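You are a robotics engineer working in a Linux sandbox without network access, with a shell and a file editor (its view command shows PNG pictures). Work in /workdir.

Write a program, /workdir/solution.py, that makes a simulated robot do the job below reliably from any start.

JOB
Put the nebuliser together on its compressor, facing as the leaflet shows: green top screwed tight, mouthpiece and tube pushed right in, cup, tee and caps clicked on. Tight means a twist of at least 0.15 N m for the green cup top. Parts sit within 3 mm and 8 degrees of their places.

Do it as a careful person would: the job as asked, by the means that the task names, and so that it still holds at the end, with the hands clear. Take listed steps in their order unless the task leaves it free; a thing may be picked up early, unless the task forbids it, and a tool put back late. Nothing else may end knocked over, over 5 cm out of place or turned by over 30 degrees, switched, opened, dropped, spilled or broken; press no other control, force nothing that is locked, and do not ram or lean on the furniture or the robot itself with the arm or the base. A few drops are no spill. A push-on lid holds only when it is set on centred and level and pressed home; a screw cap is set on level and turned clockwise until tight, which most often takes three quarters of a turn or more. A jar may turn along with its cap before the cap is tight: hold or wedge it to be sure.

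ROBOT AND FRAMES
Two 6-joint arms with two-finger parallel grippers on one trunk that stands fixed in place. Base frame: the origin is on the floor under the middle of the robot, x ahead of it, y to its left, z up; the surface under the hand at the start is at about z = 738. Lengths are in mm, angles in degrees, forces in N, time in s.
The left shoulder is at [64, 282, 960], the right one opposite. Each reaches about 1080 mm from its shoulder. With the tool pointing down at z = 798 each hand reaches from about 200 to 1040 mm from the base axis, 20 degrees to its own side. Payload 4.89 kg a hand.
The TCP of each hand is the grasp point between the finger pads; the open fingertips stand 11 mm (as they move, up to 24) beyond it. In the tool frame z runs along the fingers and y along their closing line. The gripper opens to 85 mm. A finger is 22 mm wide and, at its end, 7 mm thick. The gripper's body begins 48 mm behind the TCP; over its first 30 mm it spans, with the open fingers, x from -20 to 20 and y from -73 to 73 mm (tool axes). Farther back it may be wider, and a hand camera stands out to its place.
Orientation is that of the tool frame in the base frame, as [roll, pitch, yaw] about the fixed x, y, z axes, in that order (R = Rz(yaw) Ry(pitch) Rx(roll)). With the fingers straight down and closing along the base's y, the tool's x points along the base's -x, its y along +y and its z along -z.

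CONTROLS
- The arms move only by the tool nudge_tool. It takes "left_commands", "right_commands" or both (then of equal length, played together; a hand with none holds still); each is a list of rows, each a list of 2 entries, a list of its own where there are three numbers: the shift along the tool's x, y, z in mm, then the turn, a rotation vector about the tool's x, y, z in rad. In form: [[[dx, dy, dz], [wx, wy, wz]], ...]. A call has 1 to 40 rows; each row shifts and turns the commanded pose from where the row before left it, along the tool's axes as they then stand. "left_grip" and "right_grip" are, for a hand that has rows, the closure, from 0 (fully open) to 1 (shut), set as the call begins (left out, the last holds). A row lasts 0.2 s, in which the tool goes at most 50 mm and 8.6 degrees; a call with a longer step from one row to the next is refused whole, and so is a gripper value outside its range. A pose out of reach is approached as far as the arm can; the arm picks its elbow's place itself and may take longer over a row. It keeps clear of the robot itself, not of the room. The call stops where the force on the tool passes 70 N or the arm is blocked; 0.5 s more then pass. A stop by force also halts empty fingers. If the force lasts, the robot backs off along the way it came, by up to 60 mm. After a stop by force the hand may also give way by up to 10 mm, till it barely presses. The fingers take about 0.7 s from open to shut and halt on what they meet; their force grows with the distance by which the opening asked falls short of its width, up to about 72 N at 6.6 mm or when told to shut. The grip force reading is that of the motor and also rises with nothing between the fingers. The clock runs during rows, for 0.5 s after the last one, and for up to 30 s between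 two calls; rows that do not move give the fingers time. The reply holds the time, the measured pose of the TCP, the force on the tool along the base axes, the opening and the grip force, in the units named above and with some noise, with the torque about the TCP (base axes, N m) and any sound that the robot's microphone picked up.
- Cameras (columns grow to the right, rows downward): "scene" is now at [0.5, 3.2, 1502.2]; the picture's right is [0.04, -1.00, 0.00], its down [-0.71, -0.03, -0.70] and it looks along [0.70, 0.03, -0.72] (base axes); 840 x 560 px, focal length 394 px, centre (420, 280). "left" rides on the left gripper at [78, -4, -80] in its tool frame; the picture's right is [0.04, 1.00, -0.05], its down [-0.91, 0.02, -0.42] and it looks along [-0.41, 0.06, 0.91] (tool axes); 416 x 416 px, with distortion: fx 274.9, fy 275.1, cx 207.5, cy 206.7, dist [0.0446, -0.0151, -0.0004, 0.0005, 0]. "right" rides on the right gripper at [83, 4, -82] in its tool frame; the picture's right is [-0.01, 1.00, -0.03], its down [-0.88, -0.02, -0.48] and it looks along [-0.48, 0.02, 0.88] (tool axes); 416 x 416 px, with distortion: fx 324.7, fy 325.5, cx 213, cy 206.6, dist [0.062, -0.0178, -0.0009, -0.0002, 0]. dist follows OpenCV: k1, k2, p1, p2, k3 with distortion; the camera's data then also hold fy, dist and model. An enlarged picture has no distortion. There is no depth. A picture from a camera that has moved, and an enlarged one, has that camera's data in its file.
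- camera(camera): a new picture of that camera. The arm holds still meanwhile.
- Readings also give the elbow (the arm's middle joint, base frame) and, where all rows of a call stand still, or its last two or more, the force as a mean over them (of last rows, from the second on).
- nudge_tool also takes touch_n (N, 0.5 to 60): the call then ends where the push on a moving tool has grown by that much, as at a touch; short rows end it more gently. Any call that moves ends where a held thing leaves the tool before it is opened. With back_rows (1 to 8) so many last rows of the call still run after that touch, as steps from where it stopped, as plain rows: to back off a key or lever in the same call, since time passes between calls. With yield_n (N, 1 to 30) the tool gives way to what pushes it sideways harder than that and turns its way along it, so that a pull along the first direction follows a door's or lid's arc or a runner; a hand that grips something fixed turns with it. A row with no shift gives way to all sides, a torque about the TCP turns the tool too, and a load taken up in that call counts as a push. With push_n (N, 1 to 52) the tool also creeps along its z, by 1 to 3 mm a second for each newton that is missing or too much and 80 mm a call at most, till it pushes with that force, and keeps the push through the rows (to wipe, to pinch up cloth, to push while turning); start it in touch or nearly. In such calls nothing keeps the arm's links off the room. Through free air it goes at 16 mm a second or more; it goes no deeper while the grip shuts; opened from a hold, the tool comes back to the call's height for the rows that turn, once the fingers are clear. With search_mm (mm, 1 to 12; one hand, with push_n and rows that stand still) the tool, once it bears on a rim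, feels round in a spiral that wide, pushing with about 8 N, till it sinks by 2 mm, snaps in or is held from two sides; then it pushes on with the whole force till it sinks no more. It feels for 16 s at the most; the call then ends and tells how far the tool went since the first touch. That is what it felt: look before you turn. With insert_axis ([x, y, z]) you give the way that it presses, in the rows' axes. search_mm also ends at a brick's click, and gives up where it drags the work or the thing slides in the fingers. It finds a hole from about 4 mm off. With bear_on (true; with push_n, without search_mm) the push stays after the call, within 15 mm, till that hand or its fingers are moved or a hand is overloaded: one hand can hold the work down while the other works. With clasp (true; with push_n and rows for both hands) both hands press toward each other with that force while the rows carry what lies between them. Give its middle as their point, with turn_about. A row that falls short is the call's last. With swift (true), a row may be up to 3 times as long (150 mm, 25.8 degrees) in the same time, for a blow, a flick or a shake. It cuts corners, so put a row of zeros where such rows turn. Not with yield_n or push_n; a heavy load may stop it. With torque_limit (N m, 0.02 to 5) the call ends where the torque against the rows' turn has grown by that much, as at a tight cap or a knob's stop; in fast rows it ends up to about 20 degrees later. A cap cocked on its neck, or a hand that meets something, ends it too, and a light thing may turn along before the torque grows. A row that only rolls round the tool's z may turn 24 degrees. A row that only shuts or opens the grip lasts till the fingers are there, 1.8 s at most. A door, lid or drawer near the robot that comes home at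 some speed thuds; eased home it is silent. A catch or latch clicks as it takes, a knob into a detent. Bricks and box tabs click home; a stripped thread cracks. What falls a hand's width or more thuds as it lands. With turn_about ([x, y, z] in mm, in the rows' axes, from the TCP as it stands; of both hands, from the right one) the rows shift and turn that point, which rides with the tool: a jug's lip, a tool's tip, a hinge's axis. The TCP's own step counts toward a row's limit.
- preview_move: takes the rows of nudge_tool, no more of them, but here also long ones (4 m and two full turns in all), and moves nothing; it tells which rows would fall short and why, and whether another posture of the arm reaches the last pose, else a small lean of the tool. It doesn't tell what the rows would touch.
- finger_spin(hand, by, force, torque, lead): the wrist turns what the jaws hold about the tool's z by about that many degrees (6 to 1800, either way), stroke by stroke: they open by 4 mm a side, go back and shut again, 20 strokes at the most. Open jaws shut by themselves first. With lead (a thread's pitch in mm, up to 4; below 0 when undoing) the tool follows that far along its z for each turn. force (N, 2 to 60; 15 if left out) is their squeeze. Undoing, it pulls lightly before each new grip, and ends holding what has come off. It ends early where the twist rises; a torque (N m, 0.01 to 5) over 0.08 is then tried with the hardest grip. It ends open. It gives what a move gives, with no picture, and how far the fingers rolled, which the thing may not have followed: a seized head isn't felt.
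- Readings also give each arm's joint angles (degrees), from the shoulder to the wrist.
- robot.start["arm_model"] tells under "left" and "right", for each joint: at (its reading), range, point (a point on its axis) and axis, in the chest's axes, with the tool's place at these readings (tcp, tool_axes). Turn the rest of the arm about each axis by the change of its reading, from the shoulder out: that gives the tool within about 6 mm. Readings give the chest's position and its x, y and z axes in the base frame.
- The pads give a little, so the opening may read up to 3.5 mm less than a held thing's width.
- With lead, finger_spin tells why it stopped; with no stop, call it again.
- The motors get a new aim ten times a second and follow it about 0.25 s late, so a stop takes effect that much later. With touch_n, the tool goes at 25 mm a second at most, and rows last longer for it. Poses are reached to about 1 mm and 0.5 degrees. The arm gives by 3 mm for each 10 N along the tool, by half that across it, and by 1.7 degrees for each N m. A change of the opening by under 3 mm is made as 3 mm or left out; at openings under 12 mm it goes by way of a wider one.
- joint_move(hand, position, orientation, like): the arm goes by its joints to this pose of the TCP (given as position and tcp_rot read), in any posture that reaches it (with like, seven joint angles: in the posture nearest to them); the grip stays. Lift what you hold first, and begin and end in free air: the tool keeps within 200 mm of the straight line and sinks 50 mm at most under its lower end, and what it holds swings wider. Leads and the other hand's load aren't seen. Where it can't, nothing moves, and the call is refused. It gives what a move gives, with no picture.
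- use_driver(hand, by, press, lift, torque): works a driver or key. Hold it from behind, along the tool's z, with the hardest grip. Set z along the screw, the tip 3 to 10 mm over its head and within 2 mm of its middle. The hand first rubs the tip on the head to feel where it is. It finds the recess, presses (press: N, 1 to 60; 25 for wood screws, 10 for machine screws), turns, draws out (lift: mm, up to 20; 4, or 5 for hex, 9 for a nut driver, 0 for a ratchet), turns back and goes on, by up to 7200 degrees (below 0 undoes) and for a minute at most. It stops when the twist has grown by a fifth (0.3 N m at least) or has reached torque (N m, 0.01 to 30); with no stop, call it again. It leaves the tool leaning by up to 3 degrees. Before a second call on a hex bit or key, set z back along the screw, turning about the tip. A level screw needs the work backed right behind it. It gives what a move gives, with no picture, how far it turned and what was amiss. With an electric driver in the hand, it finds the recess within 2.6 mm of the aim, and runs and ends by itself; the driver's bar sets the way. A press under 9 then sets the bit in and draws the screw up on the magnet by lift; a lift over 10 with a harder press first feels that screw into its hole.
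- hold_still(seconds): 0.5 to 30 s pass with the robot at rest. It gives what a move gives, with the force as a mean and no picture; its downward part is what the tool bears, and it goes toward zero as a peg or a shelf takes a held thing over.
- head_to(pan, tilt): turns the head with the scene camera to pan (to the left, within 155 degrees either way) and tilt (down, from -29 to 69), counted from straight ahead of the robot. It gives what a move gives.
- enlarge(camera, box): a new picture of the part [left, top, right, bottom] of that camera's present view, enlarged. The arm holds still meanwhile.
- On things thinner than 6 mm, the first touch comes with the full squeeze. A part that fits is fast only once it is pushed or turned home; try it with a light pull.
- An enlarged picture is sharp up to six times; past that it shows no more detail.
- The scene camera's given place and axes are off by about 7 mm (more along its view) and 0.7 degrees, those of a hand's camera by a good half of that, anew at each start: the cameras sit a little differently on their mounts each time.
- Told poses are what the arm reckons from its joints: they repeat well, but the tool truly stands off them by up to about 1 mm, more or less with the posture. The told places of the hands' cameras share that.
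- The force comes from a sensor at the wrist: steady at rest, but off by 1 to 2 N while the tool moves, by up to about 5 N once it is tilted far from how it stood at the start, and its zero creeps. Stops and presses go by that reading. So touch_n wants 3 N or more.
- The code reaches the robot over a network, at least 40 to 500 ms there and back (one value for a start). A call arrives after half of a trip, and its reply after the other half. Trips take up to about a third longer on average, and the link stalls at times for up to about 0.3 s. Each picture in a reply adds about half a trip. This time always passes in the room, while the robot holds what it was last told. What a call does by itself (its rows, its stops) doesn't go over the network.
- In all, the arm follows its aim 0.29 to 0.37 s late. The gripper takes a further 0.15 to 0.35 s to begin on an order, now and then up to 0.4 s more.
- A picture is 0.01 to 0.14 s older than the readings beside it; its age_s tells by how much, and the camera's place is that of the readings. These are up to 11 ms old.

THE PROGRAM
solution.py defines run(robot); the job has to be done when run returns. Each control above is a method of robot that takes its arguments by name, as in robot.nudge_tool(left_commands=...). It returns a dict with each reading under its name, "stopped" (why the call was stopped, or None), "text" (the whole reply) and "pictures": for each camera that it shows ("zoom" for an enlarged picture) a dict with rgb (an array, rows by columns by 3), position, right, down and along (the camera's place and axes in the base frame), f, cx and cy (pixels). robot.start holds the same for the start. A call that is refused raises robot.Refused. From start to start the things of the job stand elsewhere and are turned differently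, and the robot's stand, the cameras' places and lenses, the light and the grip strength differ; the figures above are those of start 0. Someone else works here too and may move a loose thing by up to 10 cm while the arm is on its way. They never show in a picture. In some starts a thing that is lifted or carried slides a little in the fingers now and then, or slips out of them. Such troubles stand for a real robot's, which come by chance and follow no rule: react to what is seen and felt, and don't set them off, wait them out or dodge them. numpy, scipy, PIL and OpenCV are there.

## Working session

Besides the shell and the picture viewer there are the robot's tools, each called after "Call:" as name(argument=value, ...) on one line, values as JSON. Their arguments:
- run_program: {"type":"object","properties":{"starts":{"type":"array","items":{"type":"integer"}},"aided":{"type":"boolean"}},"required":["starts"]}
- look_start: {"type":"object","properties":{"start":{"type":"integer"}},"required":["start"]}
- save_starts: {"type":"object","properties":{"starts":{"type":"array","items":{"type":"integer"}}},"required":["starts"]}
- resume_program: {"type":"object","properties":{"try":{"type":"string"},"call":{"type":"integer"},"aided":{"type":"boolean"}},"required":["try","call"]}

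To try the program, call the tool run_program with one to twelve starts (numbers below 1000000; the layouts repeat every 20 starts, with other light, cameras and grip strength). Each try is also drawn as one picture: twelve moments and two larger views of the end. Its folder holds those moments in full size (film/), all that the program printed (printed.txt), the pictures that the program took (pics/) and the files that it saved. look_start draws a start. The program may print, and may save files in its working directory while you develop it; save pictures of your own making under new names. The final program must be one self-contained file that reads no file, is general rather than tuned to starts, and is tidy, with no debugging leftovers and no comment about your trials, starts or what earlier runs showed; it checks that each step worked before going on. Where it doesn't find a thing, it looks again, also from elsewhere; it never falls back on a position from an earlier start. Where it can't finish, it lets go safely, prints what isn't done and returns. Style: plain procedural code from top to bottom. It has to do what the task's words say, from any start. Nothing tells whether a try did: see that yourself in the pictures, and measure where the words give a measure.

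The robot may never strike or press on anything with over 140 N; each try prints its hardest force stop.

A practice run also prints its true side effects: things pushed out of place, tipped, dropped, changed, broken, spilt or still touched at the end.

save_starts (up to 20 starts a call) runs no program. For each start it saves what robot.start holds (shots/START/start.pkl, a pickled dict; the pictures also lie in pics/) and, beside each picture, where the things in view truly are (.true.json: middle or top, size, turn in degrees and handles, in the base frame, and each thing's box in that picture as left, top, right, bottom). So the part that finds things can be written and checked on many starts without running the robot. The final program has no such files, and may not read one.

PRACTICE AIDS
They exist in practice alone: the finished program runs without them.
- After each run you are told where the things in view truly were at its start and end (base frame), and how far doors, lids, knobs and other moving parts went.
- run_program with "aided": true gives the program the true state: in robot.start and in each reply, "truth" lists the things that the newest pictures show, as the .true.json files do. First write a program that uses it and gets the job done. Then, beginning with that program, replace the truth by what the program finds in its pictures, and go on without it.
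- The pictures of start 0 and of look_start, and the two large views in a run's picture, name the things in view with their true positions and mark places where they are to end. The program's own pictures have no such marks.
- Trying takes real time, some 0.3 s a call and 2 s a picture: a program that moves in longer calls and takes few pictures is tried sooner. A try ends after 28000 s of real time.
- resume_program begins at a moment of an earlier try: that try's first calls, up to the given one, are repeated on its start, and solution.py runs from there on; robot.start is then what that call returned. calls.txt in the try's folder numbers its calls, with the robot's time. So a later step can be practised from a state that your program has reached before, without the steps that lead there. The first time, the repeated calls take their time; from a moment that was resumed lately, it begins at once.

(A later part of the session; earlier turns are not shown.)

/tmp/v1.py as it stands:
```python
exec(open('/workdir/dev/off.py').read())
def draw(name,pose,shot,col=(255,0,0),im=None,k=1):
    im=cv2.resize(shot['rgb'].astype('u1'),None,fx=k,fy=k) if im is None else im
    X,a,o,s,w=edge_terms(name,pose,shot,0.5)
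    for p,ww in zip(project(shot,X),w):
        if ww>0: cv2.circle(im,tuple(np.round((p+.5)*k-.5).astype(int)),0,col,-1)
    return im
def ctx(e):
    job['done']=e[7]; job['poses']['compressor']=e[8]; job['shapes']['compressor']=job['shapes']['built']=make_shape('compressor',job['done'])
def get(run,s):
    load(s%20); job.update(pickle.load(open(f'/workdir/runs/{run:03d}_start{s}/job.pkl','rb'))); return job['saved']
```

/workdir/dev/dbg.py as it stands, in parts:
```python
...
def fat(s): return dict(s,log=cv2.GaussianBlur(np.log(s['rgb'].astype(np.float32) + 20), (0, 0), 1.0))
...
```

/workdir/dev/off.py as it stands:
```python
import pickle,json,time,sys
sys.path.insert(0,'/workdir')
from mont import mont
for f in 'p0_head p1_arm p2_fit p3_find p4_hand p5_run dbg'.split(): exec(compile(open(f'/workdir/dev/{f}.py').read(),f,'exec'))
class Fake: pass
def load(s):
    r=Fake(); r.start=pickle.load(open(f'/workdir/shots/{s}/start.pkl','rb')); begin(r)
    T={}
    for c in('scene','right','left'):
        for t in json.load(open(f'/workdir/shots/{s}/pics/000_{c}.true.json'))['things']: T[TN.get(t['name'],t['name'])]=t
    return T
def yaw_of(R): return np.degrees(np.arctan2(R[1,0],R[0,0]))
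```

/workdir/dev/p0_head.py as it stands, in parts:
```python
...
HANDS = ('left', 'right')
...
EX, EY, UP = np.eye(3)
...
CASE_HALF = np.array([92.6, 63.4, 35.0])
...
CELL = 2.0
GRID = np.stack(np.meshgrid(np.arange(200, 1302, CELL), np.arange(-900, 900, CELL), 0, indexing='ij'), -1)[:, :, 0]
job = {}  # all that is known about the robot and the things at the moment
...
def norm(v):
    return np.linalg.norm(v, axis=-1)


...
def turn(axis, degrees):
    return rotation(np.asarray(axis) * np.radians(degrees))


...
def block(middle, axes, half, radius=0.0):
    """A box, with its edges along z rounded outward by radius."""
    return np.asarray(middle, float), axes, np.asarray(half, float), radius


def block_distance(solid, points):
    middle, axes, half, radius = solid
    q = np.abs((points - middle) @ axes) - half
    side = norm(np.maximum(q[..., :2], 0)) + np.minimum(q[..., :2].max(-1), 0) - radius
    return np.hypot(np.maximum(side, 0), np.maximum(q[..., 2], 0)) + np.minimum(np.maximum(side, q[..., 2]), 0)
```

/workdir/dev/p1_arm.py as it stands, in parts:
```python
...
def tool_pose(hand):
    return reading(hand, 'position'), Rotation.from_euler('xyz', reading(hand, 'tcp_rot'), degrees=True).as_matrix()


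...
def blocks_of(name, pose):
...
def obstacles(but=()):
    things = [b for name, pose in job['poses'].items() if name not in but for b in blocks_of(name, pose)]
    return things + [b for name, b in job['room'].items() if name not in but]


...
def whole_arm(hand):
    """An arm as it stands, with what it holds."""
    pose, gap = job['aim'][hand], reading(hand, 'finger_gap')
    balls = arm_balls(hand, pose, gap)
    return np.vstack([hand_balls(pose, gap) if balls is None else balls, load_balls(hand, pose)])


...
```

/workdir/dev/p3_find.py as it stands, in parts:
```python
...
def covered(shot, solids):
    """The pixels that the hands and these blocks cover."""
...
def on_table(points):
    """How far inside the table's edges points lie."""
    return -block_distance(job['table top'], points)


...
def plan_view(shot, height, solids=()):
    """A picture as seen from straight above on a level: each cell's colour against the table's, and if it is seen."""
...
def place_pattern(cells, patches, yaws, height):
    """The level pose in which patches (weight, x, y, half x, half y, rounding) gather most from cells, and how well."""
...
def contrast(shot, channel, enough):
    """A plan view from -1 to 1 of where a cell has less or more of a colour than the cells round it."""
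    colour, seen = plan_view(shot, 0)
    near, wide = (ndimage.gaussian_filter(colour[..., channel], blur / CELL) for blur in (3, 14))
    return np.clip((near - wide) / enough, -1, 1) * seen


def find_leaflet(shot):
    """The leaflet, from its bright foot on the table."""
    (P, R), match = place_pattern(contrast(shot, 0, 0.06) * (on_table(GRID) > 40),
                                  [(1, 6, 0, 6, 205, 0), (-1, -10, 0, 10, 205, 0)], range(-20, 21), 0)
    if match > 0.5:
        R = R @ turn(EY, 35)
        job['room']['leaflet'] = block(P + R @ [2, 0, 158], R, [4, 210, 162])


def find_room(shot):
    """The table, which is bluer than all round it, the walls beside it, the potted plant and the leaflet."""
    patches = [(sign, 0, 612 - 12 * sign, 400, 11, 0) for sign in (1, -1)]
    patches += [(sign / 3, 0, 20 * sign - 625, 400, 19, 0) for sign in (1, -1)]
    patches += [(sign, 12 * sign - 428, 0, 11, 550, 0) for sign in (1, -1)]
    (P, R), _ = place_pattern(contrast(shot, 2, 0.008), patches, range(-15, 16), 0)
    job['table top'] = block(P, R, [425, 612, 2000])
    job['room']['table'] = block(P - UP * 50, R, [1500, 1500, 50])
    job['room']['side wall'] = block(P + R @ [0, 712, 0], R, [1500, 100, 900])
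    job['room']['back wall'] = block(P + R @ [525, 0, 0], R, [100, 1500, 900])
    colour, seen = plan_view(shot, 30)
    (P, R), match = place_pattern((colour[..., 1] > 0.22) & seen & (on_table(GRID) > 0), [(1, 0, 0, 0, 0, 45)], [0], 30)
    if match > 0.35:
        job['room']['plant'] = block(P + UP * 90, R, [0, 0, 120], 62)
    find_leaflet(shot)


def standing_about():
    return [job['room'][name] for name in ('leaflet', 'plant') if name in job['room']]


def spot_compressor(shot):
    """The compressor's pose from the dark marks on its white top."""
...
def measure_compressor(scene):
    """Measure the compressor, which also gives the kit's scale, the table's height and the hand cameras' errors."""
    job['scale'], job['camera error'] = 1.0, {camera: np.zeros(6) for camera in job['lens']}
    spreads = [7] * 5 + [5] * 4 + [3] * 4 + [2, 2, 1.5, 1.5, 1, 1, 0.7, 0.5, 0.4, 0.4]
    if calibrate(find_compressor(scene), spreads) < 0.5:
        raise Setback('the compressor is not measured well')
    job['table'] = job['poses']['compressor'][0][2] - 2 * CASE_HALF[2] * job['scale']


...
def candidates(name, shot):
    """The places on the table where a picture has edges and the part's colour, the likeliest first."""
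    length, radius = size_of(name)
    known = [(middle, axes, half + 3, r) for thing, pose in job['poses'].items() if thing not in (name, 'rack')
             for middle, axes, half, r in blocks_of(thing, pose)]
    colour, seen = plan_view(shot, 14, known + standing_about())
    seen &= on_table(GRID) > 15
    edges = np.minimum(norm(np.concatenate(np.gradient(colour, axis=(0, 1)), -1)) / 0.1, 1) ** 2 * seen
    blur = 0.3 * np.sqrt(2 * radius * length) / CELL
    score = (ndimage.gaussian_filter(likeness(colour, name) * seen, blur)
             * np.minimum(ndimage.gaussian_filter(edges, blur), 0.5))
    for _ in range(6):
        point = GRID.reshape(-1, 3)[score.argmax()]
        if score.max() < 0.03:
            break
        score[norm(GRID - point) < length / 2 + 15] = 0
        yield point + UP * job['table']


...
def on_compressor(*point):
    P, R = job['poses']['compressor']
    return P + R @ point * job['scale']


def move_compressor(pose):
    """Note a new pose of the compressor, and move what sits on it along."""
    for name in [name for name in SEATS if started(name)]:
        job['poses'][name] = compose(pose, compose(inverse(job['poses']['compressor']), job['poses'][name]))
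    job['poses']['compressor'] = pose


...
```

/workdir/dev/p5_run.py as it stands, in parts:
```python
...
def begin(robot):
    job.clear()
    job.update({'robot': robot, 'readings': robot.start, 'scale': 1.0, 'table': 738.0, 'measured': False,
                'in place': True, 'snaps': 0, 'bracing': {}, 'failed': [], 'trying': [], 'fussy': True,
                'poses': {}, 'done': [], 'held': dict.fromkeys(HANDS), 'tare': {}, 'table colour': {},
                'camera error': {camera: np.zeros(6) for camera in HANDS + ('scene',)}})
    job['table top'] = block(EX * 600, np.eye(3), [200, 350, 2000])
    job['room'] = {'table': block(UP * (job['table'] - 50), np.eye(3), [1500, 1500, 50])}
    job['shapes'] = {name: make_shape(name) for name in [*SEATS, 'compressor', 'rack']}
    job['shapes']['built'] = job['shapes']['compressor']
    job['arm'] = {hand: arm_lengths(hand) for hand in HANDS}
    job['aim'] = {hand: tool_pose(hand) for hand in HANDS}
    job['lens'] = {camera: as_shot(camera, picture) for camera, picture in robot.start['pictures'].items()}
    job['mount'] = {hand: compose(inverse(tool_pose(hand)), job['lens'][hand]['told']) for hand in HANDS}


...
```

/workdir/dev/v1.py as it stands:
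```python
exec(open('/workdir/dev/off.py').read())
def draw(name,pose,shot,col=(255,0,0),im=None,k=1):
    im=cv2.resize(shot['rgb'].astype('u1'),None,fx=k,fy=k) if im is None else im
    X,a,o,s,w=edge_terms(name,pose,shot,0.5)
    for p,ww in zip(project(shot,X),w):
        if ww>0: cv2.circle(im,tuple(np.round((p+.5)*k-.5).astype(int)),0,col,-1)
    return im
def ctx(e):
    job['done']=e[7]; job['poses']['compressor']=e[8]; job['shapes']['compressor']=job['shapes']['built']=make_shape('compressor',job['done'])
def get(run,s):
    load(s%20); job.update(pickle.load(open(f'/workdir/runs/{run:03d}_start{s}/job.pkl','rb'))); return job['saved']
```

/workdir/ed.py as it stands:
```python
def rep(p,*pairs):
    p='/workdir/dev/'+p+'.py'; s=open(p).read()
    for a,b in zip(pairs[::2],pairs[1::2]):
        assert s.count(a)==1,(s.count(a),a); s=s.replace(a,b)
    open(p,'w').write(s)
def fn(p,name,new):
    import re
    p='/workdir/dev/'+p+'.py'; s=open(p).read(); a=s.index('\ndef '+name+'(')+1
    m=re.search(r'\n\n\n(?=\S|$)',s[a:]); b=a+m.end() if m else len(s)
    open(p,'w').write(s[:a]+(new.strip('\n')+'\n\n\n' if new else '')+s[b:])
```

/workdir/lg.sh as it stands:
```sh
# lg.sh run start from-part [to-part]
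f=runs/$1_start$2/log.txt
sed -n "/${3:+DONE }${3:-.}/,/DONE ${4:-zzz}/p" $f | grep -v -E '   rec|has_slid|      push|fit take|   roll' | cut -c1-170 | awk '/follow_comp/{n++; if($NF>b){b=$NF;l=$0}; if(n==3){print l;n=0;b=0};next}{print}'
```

```bash
cd /workdir; echo 212; sh lg.sh 028 212 cap | cut -c1-200 | head -24; grep -m3 -A0 "^OFF left" <(sed -n '/brace/,$p' runs/028_start212/log.txt) | cut -c1-400; echo 217; grep -E "roll" runs/028_start217/log.txt | awk '{printf "%s:%s ",$2,$4}' | cut -c1-900; echo; sh lg.sh 028 217 top cap | grep -v follow | head -30; echo 223; head -c 900 runs/028_start223/log.txt; cat > /tmp/v6.py <<'E'
exec(open('/workdir/dev/v1.py').read())
sv=get(28,223); sc=[e[1] for e in sv if e[0]=='scene']; w=[e[1] for e in sv if e[0]=='wide']
print(job['scale'],job['table'],job['poses']['compressor'][0],job['room'].keys(), job['camera error'])
E
python /tmp/v6.py
```

```text
212
DONE cap 675 1092.3 
  plan 676 mouthpiece seat right lean 12>1 tip [ 0.  -5.  42.8] room 6.9
  grip mouthpiece 0.8 64.8
   fit follow_compressor compressor d [-0.  0.  0.] [-0. -0.  0.] 0.67 
   ! 707 left hand out of reach, approached as far as the arm can: row 13 (row 13: the arm would meet the other arm; short by 7.0 mm and 5.0 degrees)
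OFF left 21 [-104.95    9.65   67.91] [ 21.35  11.89 -26.62] [47.0, 23.1, 0.0, 106.0, 169.0, 127.7, 90.5] left hand out of reach, approached as far as the arm can: row 13
  grip tee -0.1 73.2
  brace left [-0.26  0.84 -0.48] [ 0.1 -0.7 -0.3]
  adv 739 22 short -1.3 F 23.5 aside 2.6
  adv 741 28 short -1.6 F 28.1 aside 2.1
   ! 759 left hand out of reach, approached as far as the arm can: row 4 (row 4: the arm would meet the other arm; short by 12.0 mm and 0.0 degrees)
OFF left 20 [ 115.6  -370.7  -141.03] [-37.48 -57.31  86.43] [54.2, 31.2, 0.0, 96.6, 160.6, 145.1, 133.5] left hand out of reach, approached as far as the arm can: row 4 
   ! 760 left hand out of reach, approached as far as the arm can: row 1 (row 1: the arm would meet the other arm; short by 28.0 mm and 8.0 degrees)
OFF left 15 [ 116.   -370.5  -141.33] [-37.57 -57.26  86.49] [54.1, 31.2, 0.0, 96.6, 160.5, 145.1, 133.5] left hand out of reach, approached as far as the arm can: row 1 
   ! 761 left hand out of reach, approached as far as the arm can: row 1 (row 1: the arm would meet the other arm; short by 28.0 mm and 8.0 degrees)
OFF left 15 [ 116.   -370.5  -141.33] [-37.57 -57.26  86.49] [54.1, 31.2, 0.0, 96.6, 160.5, 145.1, 133.5] left hand out of reach, approached as far as the arm can: row 1 
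mouthpiece: the left hand fell short
   ! 762 left hand out of reach, approached as far as the arm can: row 1 (row 1: the arm would meet the other arm; short by 28.0 mm and 8.0 degrees)
OFF left 15 [ 116.   -370.5  -141.33] [-37.57 -57.26  86.49] [54.1, 31.2, 0.0, 96.6, 160.5, 145.1, 133.5] left hand out of reach, approached as far as the arm can: row 1 
   ! 763 left hand out of reach, approached as far as the arm can: row 1 (row 1: the arm would meet the other arm; short by 28.0 mm and 8.0 degrees)
OFF left 15 [ 115.9  -370.5  -141.33] [-37.57 -57.26  86.49] [54.1, 31.2, 0.0, 96.6, 160.5, 145.1, 133.5] left hand out of reach, approached as far as the arm can: row 1 
   ! 764 left hand out of reach, approached as far as the arm can: row 1 (row 1: the arm would meet the other arm; short by 28.0 mm and 8.0 degrees)
OFF left 15 [ 116.   -370.5  -141.33] [-37.57 -57.26  86.49] [54.1, 31.2, 0.0, 96.6, 160.5, 145.1, 133.5] left hand out of reach, approached as far as the arm can: row 1 
mouthpiece: the left hand fell short
OFF left 20 [ 115.6  -370.7  -141.03] [-37.48 -57.31  86.43] [54.2, 31.2, 0.0, 96.6, 160.6, 145.1, 133.5] left hand out of reach, approached as far as the arm can: row 4 (row 4: the arm would meet the other arm; short by 12.0 mm and 0.0 degrees)
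--
OFF left 15 [ 116.   -370.5  -141.33] [-37.57 -57.26  86.49] [54.1, 31.2, 0.0, 96.6, 160.5, 145.1, 133.5] left hand out of reach, approached as far as the arm can: row 1 (row 1: the arm would meet the other arm; short by 28.0 mm and 8.0 degrees)
--
OFF left 15 [ 116.   -370.5  -141.33] [-37.57 -57.26  86.49] [54.1, 31.2, 0.0, 96.6, 160.5, 145.1, 133.5] left hand out of reach, approached as far as the arm can: row 1 (row 1: the arm would meet the other arm; short by 28.0 mm and 8.0 degrees)
217
30:0.00 30:0.00 30:-0.02 -180:-0.01 30:0.01 30:0.01 30:0.01 30:0.01 30:0.00 30:0.00 -180:-0.02 30:0.01 30:0.01 30:0.01 30:-0.03 30:0.01 30:-0.01 -180:0.00 30:0.01 30:0.01 30:0.01 30:0.01 30:0.00 30:0.13 -180:-0.02 30:-0.15 1:0.11 1:0.14 1:0.52 1:-0.01 1:0.00 1:0.00 1:0.00 1:-0.01 1:-0.01 1:-0.01 1:-0.01 1:-0.02 1:-0.01 1:-0.01 1:0.00 1:0.00 1:0.00 1:0.00 1:0.01 1:-0.01 1:-0.01 1:0.00 1:0.01 1:-0.01 1:0.00 1:0.02 1:0.02 1:0.02 1:0.01 1:0.02 1:0.03 1:0.02 1:0.01 1:0.01 1:0.01 1:0.01 1:0.01 1:0.00 1:0.00 1:0.02 1:0.01 1:0.01 1:0.01 1:0.02 1:0.01 1:0.01 1:0.00 1:0.02 1:0.02 1:0.02 1:0.02 1:0.02 1:0.02 1:0.02 1:0.00 1:0.01 1:0.00 1:0.01 1:0.01 1:0.01 1:0.00 1:0.00 1:0.00 1:0.00 1:0.00 1:-0.01 1:-0.01 1:0.00 1:0.01 1:0.01 1:0.02 1:0.01 1:0.00 1:0.01 1:0.00 1:0.01 1:0.01 1:0.00 1:0.01 1:0.01 1:0.01 1:0.00 1:0.01 1:0.01 1:0.00 1:0.00 1:0.01 1:0.01 1:0.00 1:0.00 1:0.01 

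DONE top 483 696.0 
OFF left 10 [ 5.9   7.9  -0.91] [-0.2 -0.1 -1.5] [1.2, -19.3, 0.0, 102.1, 82.8, 89.8, -0.3] 
  plan tee True none 0.0s
  plan 485 tee transfer left lean 52>49 tip [ 0.  -5.3 24.1] room 8.0
  grip tee 0.2 73.3
  adv 515 2.5 short 0.8 F 4.3 aside 0.8
  plan 525 tee seat left lean 0>0 tip [-0.   0.  23.2] room 8.0
  grip tee 0.2 87.1
   ! 567 heard: snap
  adv 567 7 short 0.1 F 5.7 aside 1.9
   fit inspect tee d [-0.1  0.1 -0.3] [ 0.  -0.3 -0.4] 0.69 [ 0.1 -0.1  0.4] ax [0.2 0.3] yaw 0.4
   fit inspect tee d [-0.1  0.1 -0.3] [ 0.  -0.3 -0.4] 0.69 [ 0.1 -0.1  0.4] ax [0.2 0.3] yaw 0.4
   fit inspect tee d [-0.1  0.7 -0.3] [ 0.1 -0.2 -0.4] 0.69 [ 0.1 -0.1  0.4] ax [0.2 0.4] yaw 0.4
DONE tee 577 810.5 
  plan 578 cap seat left lean 0>0 tip [-0.   0.   1.8] room 8.0
  grip cap -0.2 53.3
  adv 613 7 short 0.6 F 10.6 aside 0.5
   ! 635 heard: snap
  adv 635 57 short -1.2 F 31.8 aside 4.1
   ! 639 stopped in row 1 (left hand): the held thing left the tool; the commanded pose is now the measured one
   fit inspect cap d [0.2 0.  0.5] [ 0.1 -0.   0.6] 0.71 [ 0.1  0.1 -0.5] ax [-0.   0.1] yaw 44.1
   fit inspect cap d [0.3 0.  1.2] [ 0.1 -0.   0.6] 0.72 [ 0.1  0.1 -0.5] ax [-0.  0.] yaw 44.1
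   fit inspect cap d [-0.1 -0.4  1.2] [-0.7 -0.5  0.7] 0.71 [ 0.1  0.1 -0.5] ax [-0.3  0.4] yaw 44.1
DONE cap 647 894.0 
223
cal 0.06 0.8s 1.0529 [793.27  61.72 818.73] [ 1.59 -3.09 -6.97 -0.18 -0.42 -0.08] [ 2.71  1.17  0.71 -0.01 -0.04  0.37]
filter: the compressor is not measured well
filter: the compressor is not found
filter: the compressor is not found
filter: the compressor is not found
filter: the compressor is not found
filter: the compressor is not found
filter: the compressor is not found
OFF left 10 [ 0.69  3.93 -1.07] [0.   0.   0.62] [14.7, 42.2, 0.0, 49.5, 86.8, 90.9, -10.3] 
OFF left 7 [-2.86  0.35 -2.99] [-0.3  -0.08  0.83] [-12.3, 0.2, 0.0, 105.0, 90.8, 93.9, -16.1] 
filter: the compressor is not found
Not done: filter, cover, cup, baffle, top, tee, cap, mouthpiece, tube, last check of the top
1.0 738.0 [793.27  61.72 818.73] dict_keys(['table', 'side wall', 'back wall', 'plant', 'leaflet']) {'scene': array([0., 0., 0., 0., 0., 0.]), 'right': array([0., 0., 0., 0., 0., 0.]), 'left': array([0., 0., 0., 0., 0., 0.])}
```

```bash
cd /workdir && grep -n "heard\|DONE" runs/028_start217/log.txt | cut -c1-100 | tr '\n' ';'; echo; sed -n '/DONE cap/,/DONE tube/p' runs/028_start217/log.txt | grep -E "push \[|inspect|brace|adv" | cut -c1-130 | sed 's/  */ /g' | awk '/push \[/{n++; if(n%4)next}/inspect/{m++; if(m%3)next}{print}'; cat > /tmp/v6.py <<'E'
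exec(open('/workdir/dev/v1.py').read())
sv=get(28,212)
print({h:job['readings'][h+'_joint angles'] for h in HANDS},{h:tool_pose(h)[0] for h in HANDS})
a,b=whole_arm('left'),whole_arm('right'); D=norm(a[:, None, :3] - b[None, :, :3]) - a[:, None, 3] - b[None, :, 3]
print(len(a))
for k in np.argsort(D,axis=None)[:6]:
    i,j=np.unravel_index(k,D.shape); print(i,j,round(D[i,j]),a[i],b[j])
sv=get(28,223); sc=[e[1] for e in sv if e[0]=='scene']; w=[e[1] for e in sv if e[0]=='wide']
ims=[]
for s in sc[:2]:
    s=fat(s); find_room(s); im=s['rgb'].copy(); m=covered(s,standing_about()); im[m>0,0]+=50; ims.append(cv2.resize(im,None,fx=.33,fy=.33,interpolation=cv2.INTER_AREA))
im=np.hstack(ims)
f=cv2.imread(sorted(__import__('glob').glob('runs/028_start212/film/*.png'))[-1]); print(f.shape)
cv2.imwrite('/tmp/a.png',im[...,::-1])
E
python /tmp/v6.py; ls runs/028_start212/film
```

```text
73:DONE filter 163 259.7 ;85:   ! 216 heard: snap;95:DONE cover 227 336.0 ;117:   ! 318 heard: snap;125:DONE cup 327 456.2 ;143:DONE baffle 392 528.6 ;191:DONE top 483 696.0 ;213:   ! 567 heard: snap;221:DONE tee 577 810.5 ;233:   ! 635 heard: snap;242:DONE cap 647 894.0 ;301:   ! 769 heard: pop;303:   ! 771 heard: snap;314:DONE mouthpiece 792 1068.7 ;363:   ! 905 heard: pop;375:DONE tube 928 1252.4 ;
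 adv 681 2.5 short -1.9 F 5.4 aside 1.2
 brace left [-0.86 -0. -0.51] [-0.3 0.9 0.9]
 push [ -0.1 0.3 -16.9] [ 1. 0. -0.] brace [0. 0. 0.] [ 0. 1. -1.]
 push [ -0.5 -0.1 -12.1] [1. 3. 3.] brace [-0. -0. -0.1] [ 0. 1. -1.]
 push [-0.5 0.1 -5.6] [1. 3. 3.] brace [-0. -0. -0.1] [ 0. 1. -1.]
 push [-0.5 -0. 0.3] [2. 3. 3.] brace [-0. -0. -0.1] [ 0. 1. -1.]
 push [-0.4 0. 2.3] [ 0. 2. 14.] brace [ 0.2 -0. -1.7] [-1. 0. -9.]
 adv 762 22 short -2.7 F 24.7 aside 1.8
 push [-0.4 -0. 2.5] [ 0. 1. 29.] brace [ 0.3 0.1 -1.8] [ -2. 0. -25.]
 adv 764 28 short -2.5 F 28.8 aside 0.8
 push [-0.8 -0.1 -0.6] [0. 1. 8.] brace [0.2 0.2 1.3] [ 1. 2. -13.]
 fit inspect mouthpiece d [ 1.3 -0. -0.8] [ 1.8 -1. -0.9] 0.78 [-0.3 0.8 1.5] ax [0.3 0.9] yaw 1.9
 adv 823 2.5 short -0.0 F 3.6 aside 0.7
 brace right [ 0.5 -0.3 -0.81] [3. 0.2 0.2]
 push [ 0.3 0.4 -21.4] [-1. 0. -0.] brace [0. 0. 0.] [-3. 0. -2.]
 push [ -0.7 0.1 -15.4] [-1. 0. 0.] brace [ 0.1 -0. 0.1] [-3. 0. -1.]
 push [ -0. 0. -11.9] [-0. 2. 7.] brace [ 0.1 -0.1 -0.4] [-3. 0. -3.]
 push [ 0.1 0.1 -5.2] [ 1. 2. 10.] brace [ 0.1 -0.2 -0.9] [-2. 0. -7.]
 push [0.6 0.1 0.6] [-0. 3. 19.] brace [ 0.2 -0.2 -1.1] [ -2. -0. -14.]
 adv 898 22 short -1.1 F 22.1 aside 3.6
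 adv 902 28 short -1.7 F 28.3 aside 3.6
 push [0.7 0. 0.5] [-1. -2. 19.] brace [ 0.2 0. -0.8] [ -1. -1. -23.]
 push [ 0.7 -1.1 -2.2] [-2. -1. 4.] brace [-0.4 0.7 1.9] [-1. 3. -9.]
 fit inspect tube d [ 0.4 -1.8 -0. ] [ 0.2 -1.2 0.1] 0.74 [0.2 1.5 0.4] ax [ 0. -0.7] yaw -1.0
{'left': [54.1, 31.2, 0.0, 96.6, 160.6, 145.1, 133.5], 'right': [-7.6, -22.7, 0.0, 105.3, 82.8, 90.1, -7.7]} {'left': array([ 516.1, -100.5, 1020.8]), 'right': array([ 400.2, -330.9, 1160.6])}
54
52 13 97 [ 311.12 -155.89 1137.2    55.  ] [ 400.   -277.82 1213.99   17.  ]
52 12 99 [ 311.12 -155.89 1137.2    55.  ] [ 400.   -286.65 1189.86   13.  ]
53 13 105 [ 285.72 -162.76 1151.63   52.  ] [ 400.   -277.82 1213.99   17.  ]
52 11 106 [ 311.12 -155.89 1137.2    55.  ] [ 400.   -297.65 1186.86   14.  ]
52 7 108 [ 311.12 -155.89 1137.2    55.  ] [ 395.5  -302.65 1150.86    7.3 ]
53 12 108 [ 285.72 -162.76 1151.63   52.  ] [ 400.   -286.65 1189.86   13.  ]
(400, 640, 3)
00_0s.png
01_37s.png
02_91s.png
03_133s.png
04_197s.png
05_283s.png
06_438s.png
07_603s.png
08_745s.png
09_876s.png
10_1081s.png
11_1257s.png
```

View /tmp/a.png

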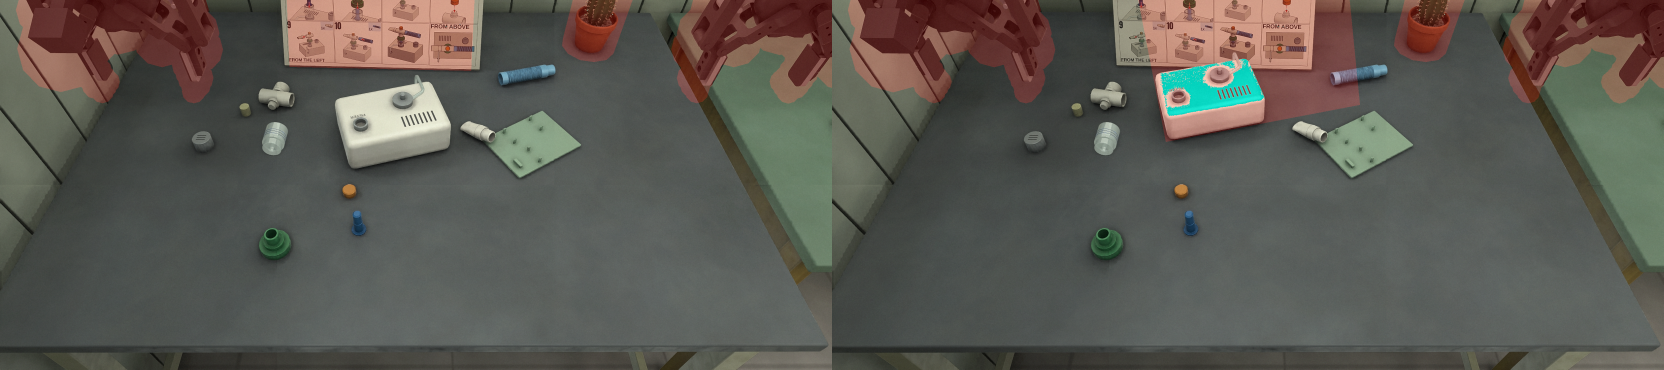

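```bash
cd /workdir && grep -h -o "heard: [a-z, ]*" runs/0*/log.txt | sort | uniq -c; for f in $(grep -l -E "heard: .*(pop|crack)" runs/0*/log.txt); do echo -n "${f:5:12} "; grep -E "heard|DONE" $f | awk '/DONE/{printf "%s| ",$2;next}{printf "%s:%s%s ",$2,$4,($5=="snap"||$5=="pop")?$5:""}'; echo; done; cat runs/021_start105/log.txt | cut -c1-150 | tail -42
```

```text
      4 heard: pop
    226 heard: snap
      4 heard: snap 
      4 heard: thud 
026_start200 filter| 228:snap cover| 342:snap cup| baffle| top| 621:snap tee| 680:snap cap| mouthpiece| 857:pop 862:snap tube| 
028_start217 filter| 216:snap cover| 318:snap cup| baffle| top| 567:snap tee| 635:snap cap| 769:pop 771:snap mouthpiece| 905:pop tube| 
028_start221 filter| 225:snap cover| 330:snap cup| baffle| top| 561:snap tee| 624:snap cap| 711:pop 713:snap mouthpiece| tube| 
comp [686.0, -1.0, 791.0] -95.0 cover:353.0 cup:59.0 top:119.0 tee:0.0
  plan 3 cover seat right lean 0>0 tip [-0.   0.   4.7] room 5.5
right 0.07080065411330436
  grip cover -0.4 26.0
2 -0.06 [-0.2  3.1  0.1]
2 -0.04 [-0.3  3.2  0.6]
2 -0.04 [0.1 3.2 0.4]
2 -0.04 [0.1 3.1 0.3]
comp [686.0, -1.0, 791.0] -95.0 cover:0.0 cup:59.0 top:119.0 tee:0.0
left 0.07742104830168933
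  grip tee -0.1 27.0
2 -0.18 [-2.8 -0.3 -0.1]
2 -0.19 [-2.7 -0.5  0.5]
2 -0.16999999999999998 [-3.4 -0.6  0.7]
2 -0.16 [-0.7 -0.2 -0.3]
-2 0.2 [-2.9 -0.3  0. ]
-2 0.19 [-1.  -0.8 -0.3]
-2 0.2 [-0.3 -0.6 -0.3]
-2 0.2 [-0.1 -0.5 -0.4]
-2 0.82 [-0.5 -0.7 -0.2]
-2 0.87 [ 0.  -0.5 -0.2]
-2 0.86 [ 0.9  0.2 -0.4]
-2 0.86 [ 0.5 -0.7 -0.6]
2 0.06999999999999999 [-0.4 -0.3 -0.2]
2 -0.21 [-0.4 -0.6  0. ]
2 -0.19 [-0.1 -0.3  0. ]
2 -0.19 [-0.3 -0.1  0. ]
comp [685.0, -1.0, 791.0] -101.0 cover:1.0 cup:59.0 top:124.0 tee:6.0
```

```bash
cd /workdir; for f in runs/026_start200 runs/028_start217 runs/028_start221; do grep -B4 -A5 "heard: pop" $f/log.txt | grep -v follow | cut -c1-140 | sed 's/  */ /g'; echo ==; done; sed -n '764,773p;902,915p' runs/028_start217/calls.txt | tr '\n' ';'; for s in 026_start200 028_start221; do grep -A1 "heard: snap" runs/$s/log.txt | grep adv; done
```

```text
 push [-0.5 0.1 2.8] [-1. 3. 25.] brace [ 0.3 0.2 -3.3] [ -3. -0. -22.]
 push [-0.4 0.2 3.2] [-2. 4. 30.] brace [ 0.3 0.3 -3.6] [ -1. -1. -30.]
 adv 854 28 short -3.3 F 30.0 aside 4.5
 push [-0.5 0.4 0.9] [ 2. -1. 20.] brace [ 0. 0.1 -1.2] [ -3. -0. -25.]
 ! 857 heard: pop
 push [-0.5 -0.5 -0.7] [ 2. 1. 14.] brace [-0.2 1. 0.2] [ -4. 1. -22.]
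 push [-0.3 -0.3 -1.9] [ 2. 1. 13.] brace [0.1 0.9 1.8] [ -3. 2. -18.]
 ! 862 heard: snap
 push [-0.3 0.2 -2.4] [ 2. -2. 8.] brace [ 0. -0.2 2.2] [ -4. 4. -14.]
 push [-0.5 0.1 -2.7] [ 2. -2. 3.] brace [ 0.1 -0.1 2.4] [ -6. 5. -10.]
==
 push [-0.4 -0. 2.5] [ 0. 1. 29.] brace [ 0.3 0.1 -1.8] [ -2. 0. -25.]
 adv 764 28 short -2.5 F 28.8 aside 0.8
 push [-0.2 0.2 2.2] [ 1. 2. 19.] brace [ 0.2 0.3 -1.4] [ -1. 0. -24.]
 push [-0.2 0.1 1. ] [-0. 2. 15.] brace [ 0.2 0.6 -0.3] [ 0. 0. -22.]
 ! 769 heard: pop
 push [-0.8 -0.1 -0.3] [-1. 1. 13.] brace [0.2 0.2 1. ] [ 1. 1. -18.]
 ! 771 heard: snap
 push [-0.8 -0.1 -0.6] [0. 1. 8.] brace [0.2 0.2 1.3] [ 1. 2. -13.]
 push [-0.6 -0.2 -0.6] [1. 1. 5.] brace [0.1 0.1 1.4] [ 3. 2. -9.]
 push [-0.7 -0.2 -0.7] [-1. 1. 4.] brace [0.1 0.2 1.4] [ 3. 2. -8.]
--
 push [0.5 0. 1.4] [ 0. 4. 26.] brace [ 0.2 -0.4 -2. ] [ -2. -1. -24.]
 push [0.7 0.1 1.7] [ 0. 4. 28.] brace [ 0.3 -0.1 -2.5] [ -1. -1. -26.]
 adv 902 28 short -1.7 F 28.3 aside 3.6
 push [0.7 0. 0.5] [-1. -2. 19.] brace [ 0.2 0. -0.8] [ -1. -1. -23.]
 ! 905 heard: pop
 push [ 0.8 -1. -1.2] [-1. 1. 13.] brace [0. 1.2 0.7] [ 0. -0. -20.]
 push [ 0.6 -1. -1.8] [-2. 1. 9.] brace [-0.3 0.8 1.5] [ 0. 2. -15.]
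 push [ 0.7 -1.1 -2.3] [-2. -1. 5.] brace [-0.3 0.8 1.9] [ -2. 3. -11.]
 push [ 0.7 -1.1 -2.2] [-2. -1. 4.] brace [-0.4 0.7 1.9] [-1. 3. -9.]
 push [ 0.6 -0.9 -2.2] [-1. 0. -0.] brace [-0.2 0.5 1.7] [-3. 5. -5.]
==
 push [-0.8 0. 2.2] [ 2. 1. 28.] brace [-0.1 0.1 -1.7] [ -1. -0. -24.]
 push [-0.8 0.2 2.1] [ 3. 0. 29.] brace [-0.1 0.1 -1.7] [ -1. -0. -26.]
 adv 708 28 short -2.2 F 29.4 aside 2.5
 push [-0.6 0.3 1.1] [-0. -0. 20.] brace [-0.2 0.5 -1. ] [ -1. 0. -28.]
 ! 711 heard: pop
 push [-0.9 0.3 -0.3] [ 2. -1. 16.] brace [0.1 0.3 0.7] [ -1. 1. -20.]
 ! 713 heard: snap
 push [-1.1 0.2 -0.8] [-0. -0. 9.] brace [0.5 0.4 1. ] [ -0. 3. -17.]
 push [-1.2 0.1 -1.1] [-1. -1. 6.] brace [0.4 0.5 1.3] [ -1. 3. -14.]
 push [-1.3 -0.2 -1. ] [-2. -1. 3.] brace [0.1 0.2 1.5] [ 0. 5. -9.]
==
764 1034.7 s nudge_tool;765 1035.8 s nudge_tool;766 1036.7 s nudge_tool;767 1037.6 s nudge_tool;768 1038.5 s nudge_tool;769 1039.4 s nudge_tool;770 1040.3 s nudge_tool;771 1041.2 s nudge_tool;772 1042.1 s nudge_tool;773 1043.0 s nudge_tool;902 1221.7 s nudge_tool;903 1222.8 s nudge_tool;904 1223.7 s nudge_tool;905 1224.6 s nudge_tool;906 1225.5 s nudge_tool;907 1226.4 s nudge_tool;908 1227.3 s nudge_tool;909 1228.2 s nudge_tool;910 1229.1 s nudge_tool;911 1230.0 s nudge_tool;912 1230.9 s nudge_tool;913 1231.8 s nudge_tool;914 1232.7 s nudge_tool;915 1233.8 s nudge_tool;  adv 228 57 short -1.6 F 46.5 aside 6.5
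  adv 342 57 short 0.9 F 34.0 aside 3.2
  adv 621 14 short -0.8 F 4.1 aside 1.3
  adv 680 57 short -2.5 F 11.0 aside 0.9
  adv 225 57 short 0.1 F 23.2 aside 5.2
  adv 330 57 short 0.9 F 12.2 aside 1.6
  adv 561 7 short 0.6 F 3.3 aside 3.6
  adv 624 57 short -0.5 F 9.9 aside 3.5
```

```bash
cd /workdir && cat > /tmp/l1.py <<'E'
exec(open('/workdir/dev/v1.py').read())
import glob,re
def new(shot):
    colour, seen = plan_view(shot, 0)
    cells = np.where(ndimage.grey_closing(colour[..., 0], 7) > 0.12, 1, -1) * seen
    patches = [(1, 50, 0, 50, 205, 0), (1, 12, 0, 12, 205, 0), (-2, -12, 0, 12, 205, 0), (-2, 12, 225, 12, 15, 0), (-2, 12, -225, 12, 15, 0)]
    return place_pattern(cells * (on_table(GRID) > -60), patches, range(-20, 21), 0)
def old(shot):
    return place_pattern(contrast(shot, 0, 0.06) * (on_table(GRID) > 40),[(1, 6, 0, 6, 205, 0), (-1, -10, 0, 10, 205, 0)], range(-20, 21), 0)
for d in sorted(glob.glob('runs/02[68]_start*')):
    run_,s=map(int,re.findall(r'(\d+)_start(\d+)',d)[0]); sv=get(run_,s)
    o=[]
    for sh in [[e[1] for e in sv if e[0]=='scene'][1 if s==223 else 0],[e[1] for e in sv if e[0]=='wide'][0]]:
        sh=fat(sh); (P,R),m=old(sh); (Q,B),k=new(sh)
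        o.append('old %.2f new %.2f d %s %d'%(m,k,(Q-P)[:2],round(yaw_of(B)-yaw_of(R))))
    print(s,*o,sep=' | ')
E
python /tmp/l1.py
```

```text
200 | old 0.94 new 0.86 d [0. 8.] 0 | old 0.90 new 0.79 d [ 0. 14.] 0
201 | old 0.92 new 0.84 d [-2. -4.] 0 | old 0.73 new 0.70 d [ -2. -34.] 0
202 | old 0.82 new 0.83 d [  0. -16.] -1 | old 0.82 new 0.78 d [ 0. -8.] 0
203 | old 0.97 new 0.86 d [ 0. 26.] 0 | old 0.91 new 0.84 d [0. 0.] 0
204 | old 0.86 new 0.45 d [0. 0.] -1 | old 0.90 new 0.37 d [ -2. -70.] -1
205 | old 0.92 new 0.73 d [0. 0.] -1 | old 0.82 new 0.81 d [-2.  8.] -1
206 | old 0.94 new 0.89 d [ 0. -6.] 0 | old 0.98 new 0.83 d [ 0. -4.] 0
207 | old 0.88 new 0.64 d [0. 0.] 0 | old 0.87 new 0.61 d [ 0. -6.] 0
208 | old 0.88 new 0.72 d [-2.  2.] -1 | old 0.94 new 0.85 d [0. 6.] 0
209 | old 0.94 new 0.85 d [ 0. -2.] 0 | old 0.94 new 0.85 d [ 0. 16.] 0
210 | old 0.88 new 0.79 d [0. 6.] -1 | old 0.92 new 0.77 d [0. 2.] 0
211 | old 0.91 new 0.69 d [0. 2.] 0 | old 0.91 new 0.76 d [0. 4.] 0
212 | old 0.90 new 0.89 d [-2. -2.] 0 | old 0.84 new 0.79 d [ -2. -10.] 0
213 | old 0.90 new 0.87 d [0. 0.] -1 | old 0.94 new 0.95 d [-2.  2.] -1
214 | old 0.95 new 0.90 d [-4. 18.] -1 | old 0.93 new 0.89 d [0. 0.] 0
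215 | old 0.93 new 0.86 d [0. 4.] -1 | old 0.95 new 0.88 d [0. 4.] 0
216 | old 0.94 new 0.88 d [ 0. 20.] 0 | old 0.94 new 0.82 d [0. 6.] -1
217 | old 0.95 new 0.81 d [ 0. -2.] 0 | old 0.79 new 0.75 d [0. 4.] 0
218 | old 0.77 new 0.57 d [ 96. -98.] 17 | old 0.81 new 0.61 d [ 0. 20.] -1
219 | old 0.95 new 0.87 d [0. 2.] -1 | old 0.93 new 0.67 d [0. 2.] 0
220 | old 0.88 new 0.54 d [ 98. -64.] 18 | old 0.91 new 0.45 d [198. 196.] -7
221 | old 0.89 new 0.85 d [-2. -2.] 0 | old 0.86 new 0.86 d [ -2. -10.] 0
222 | old 0.76 new 0.79 d [  0. -16.] -1 | old 0.72 new 0.74 d [0. 0.] 0
223 | old 0.53 new 0.60 d [176. 140.] -17 | old 0.80 new 0.67 d [ -2. -40.] 0
```

```bash
cd /workdir && cat > /tmp/l2.py <<'E'
exec(open('/workdir/dev/v1.py').read())
import glob,re
_pp=place_pattern; M=[]
def place_pattern(cells,*a):
    r=_pp(cells,*a); c=cells*(norm((GRID-r[0][0])[...,:2])>170); M.append((r[1],_pp(c,*a)[1])); return r
for d in sorted(glob.glob('runs/02[2368]_start*'))[int(sys.argv[1])::2]:
    run_,s=map(int,re.findall(r'(\d+)_start(\d+)',d)[0]); sv=get(run_,s); job['scale']=1; job['table']=738
    job['room'].pop('leaflet',0); sh=fat([e[1] for e in sv if e[0]=='scene'][1 if s==223 else 0])
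    try: P,R=spot_compressor(sh)
    except Setback: P=np.zeros(3)
    print(s,'%.2f/%.2f'%M[-1],round(norm((P-job['poses']['compressor'][0])[:2])),end='; ')
E
python /tmp/l2.py 0 & python /tmp/l2.py 1; wait
```

```text
113 0.71/0.47 12; 115 0.72/0.52 7; 117 0.66/0.49 9; 120 0.70/0.51 4; 130 0.67/0.51 8; 138 0.76/0.54 87; 109 0.77/0.41 2; 139 0.75/0.56 10; 201 0.70/0.48 12; 203 0.62/0.52 10; 205 0.86/0.50 11; 207 0.65/0.48 20; 209 0.64/0.55 4; 211 0.84/0.58 2; 213 0.78/0.51 12; 215 0.80/0.52 5; 217 0.64/0.52 13; 219 0.75/0.55 1; 221 0.79/0.53 12; 223 0.58/0.43 21; 112 0.73/0.44 15; 114 0.69/0.55 12; 116 0.74/0.57 3; 119 0.79/0.53 2; 122 0.62/0.53 83; 131 0.71/0.54 2; 108 0.74/0.52 4; 121 0.76/0.54 12; 200 0.74/0.45 3; 202 0.63/0.50 11; 204 0.83/0.48 73; 206 0.68/0.47 10; 208 0.81/0.45 4; 210 0.66/0.44 10; 212 0.64/0.46 14; 214 0.61/0.53 10; 216 0.70/0.52 2; 218 0.76/0.35 5; 220 0.80/0.33 5; 222 0.62/0.40 12; 
```

```bash
cd /workdir && python - <<'E'
from ed import *
fn('p3_find','contrast','''
def contrast(shot, channel, enough, solids=()):
    """A plan view from -1 to 1 of where a cell has less or more of a colour than the cells round it."""
    colour, seen = plan_view(shot, 0, solids)
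    near, wide = (ndimage.gaussian_filter(colour[..., channel], blur / CELL) for blur in (3, 14))
    return np.clip((near - wide) / enough, -1, 1) * seen
''')
fn('p3_find','find_leaflet','''
def find_leaflet(shot):
    """The leaflet, from its bright foot on the table."""
    case = blocks_of('compressor', job['poses']['compressor'])[:1] if 'compressor' in job['poses'] else []
    (P, R), match = place_pattern(contrast(shot, 0, 0.06, grown(case, 8)) * (on_table(GRID) > 40),
                                  [(1, 6, 0, 6, 205, 0), (-1, -10, 0, 10, 205, 0)], range(-20, 21), 0)
    if match > 0.35:
        R = R @ turn(EY, 35)
        job['room']['leaflet'] = block(P + R @ [2, 0, 158], R, [4, 210, 162])
''')
rep('p3_find',"""        job['room']['plant'] = block(P + UP * 90, R, [0, 0, 120], 62)
""","""        job['room']['plant'] = block(P + UP * 90, R, [0, 0, 120], 62)
    job['room'].pop('leaflet', None)
    if not job['in place']:
        with suppress(Setback):
            move_compressor(spot_compressor(shot))
""",
"""    known = [(middle, axes, half + 3, r) for thing, pose in job['poses'].items() if thing not in (name, 'rack')
             for middle, axes, half, r in blocks_of(thing, pose)]
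    colour, seen = plan_view(shot, 14, known + standing_about())
""","""    colour, seen = plan_view(shot, 14, grown(obstacles((name, 'rack', *job['room'])), 3) + standing_about())
""",
"""    job['table'] = job['poses']['compressor'][0][2] - 2 * CASE_HALF[2] * job['scale']
""","""    job['table'], job['in place'] = on_compressor(0, 0, -2 * CASE_HALF[2])[2], True
""")
rep('p5_run',"'in place': True,","'in place': False,")
rep('p0_head',"def block_distance(solid, points):","""def grown(solids, by):
    return [(middle, axes, half + by, radius) for middle, axes, half, radius in solids]


def block_distance(solid, points):""")
E
cat > /tmp/l3.py <<'E'
exec(open('/workdir/dev/v1.py').read())
import glob,re
_pp=place_pattern; M=[]
def place_pattern(cells,*a):
    r=_pp(cells,*a); M.append((r[1],_pp(cells*(abs((GRID-r[0][0])@r[0][1][:,0])>30),*a)[1] if len(a[0])==2 else 0)); return r
for d in sorted(glob.glob('runs/02[68]_start*'))[int(sys.argv[1])::2]:
    run_,s=map(int,re.findall(r'(\d+)_start(\d+)',d)[0]); sv=get(run_,s); job['scale']=1; job['table']=738
    L=job['room'].pop('leaflet'); C=job['poses']['compressor']; job['poses']={}; job['done']=[]; job['in place']=False
    sh=fat([e[1] for e in sv if e[0]=='scene'][1 if s==223 else 0]); find_room(sh); m=M[-1]
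    try: P,R=spot_compressor(sh)
    except Setback: P=np.zeros(3)
    print(s,'leaflet %.2f/%.2f'%m,(job['room']['leaflet'][0]-L[0]).round()[:2] if 'leaflet' in job['room'] else None,'comp %.2f'%M[-1][0],round(norm((P-C[0])[:2])))
E
python /tmp/l3.py 0 > /tmp/a.txt & python /tmp/l3.py 1; wait; cat /tmp/a.txt
```

```text
201 leaflet 0.94/0.39 [30. -6.] comp 0.70 12
203 leaflet 0.97/0.24 [ 24. -28.] comp 0.62 10
205 leaflet 0.93/0.30 [28. -4.] comp 0.86 11
207 leaflet 0.89/0.23 [ 26. -12.] comp 0.65 20
209 leaflet 0.95/0.25 [18. -6.] comp 0.64 4
211 leaflet 0.91/0.33 [22.  6.] comp 0.84 2
213 leaflet 0.91/0.27 [26.  4.] comp 0.78 12
215 leaflet 0.93/0.28 [24.  2.] comp 0.80 5
217 leaflet 0.95/0.33 [28.  6.] comp 0.64 13
219 leaflet 0.95/0.26 [12. 18.] comp 0.75 1
221 leaflet 0.89/0.38 [30. -6.] comp 0.79 12
223 leaflet 0.49/0.23 [179.  85.] comp 0.54 72
200 leaflet 0.94/0.26 [24. 54.] comp 0.74 3
202 leaflet 0.81/0.31 [22. -2.] comp 0.63 11
204 leaflet 0.86/0.23 [ 8. -6.] comp 0.83 73
206 leaflet 0.90/0.23 [28. -6.] comp 0.68 10
208 leaflet 0.89/0.32 [ 6. 12.] comp 0.80 4
210 leaflet 0.87/0.26 [14. 23.] comp 0.66 10
212 leaflet 0.90/0.24 [22.  1.] comp 0.64 14
214 leaflet 0.95/0.34 [20. -4.] comp 0.61 10
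216 leaflet 0.94/0.31 [22. 28.] comp 0.70 2
218 leaflet 0.60/0.31 [14.  0.] comp 0.73 1
220 leaflet 0.88/0.24 [18.  4.] comp 0.80 5
222 leaflet 0.76/0.32 [22. 10.] comp 0.62 12
```

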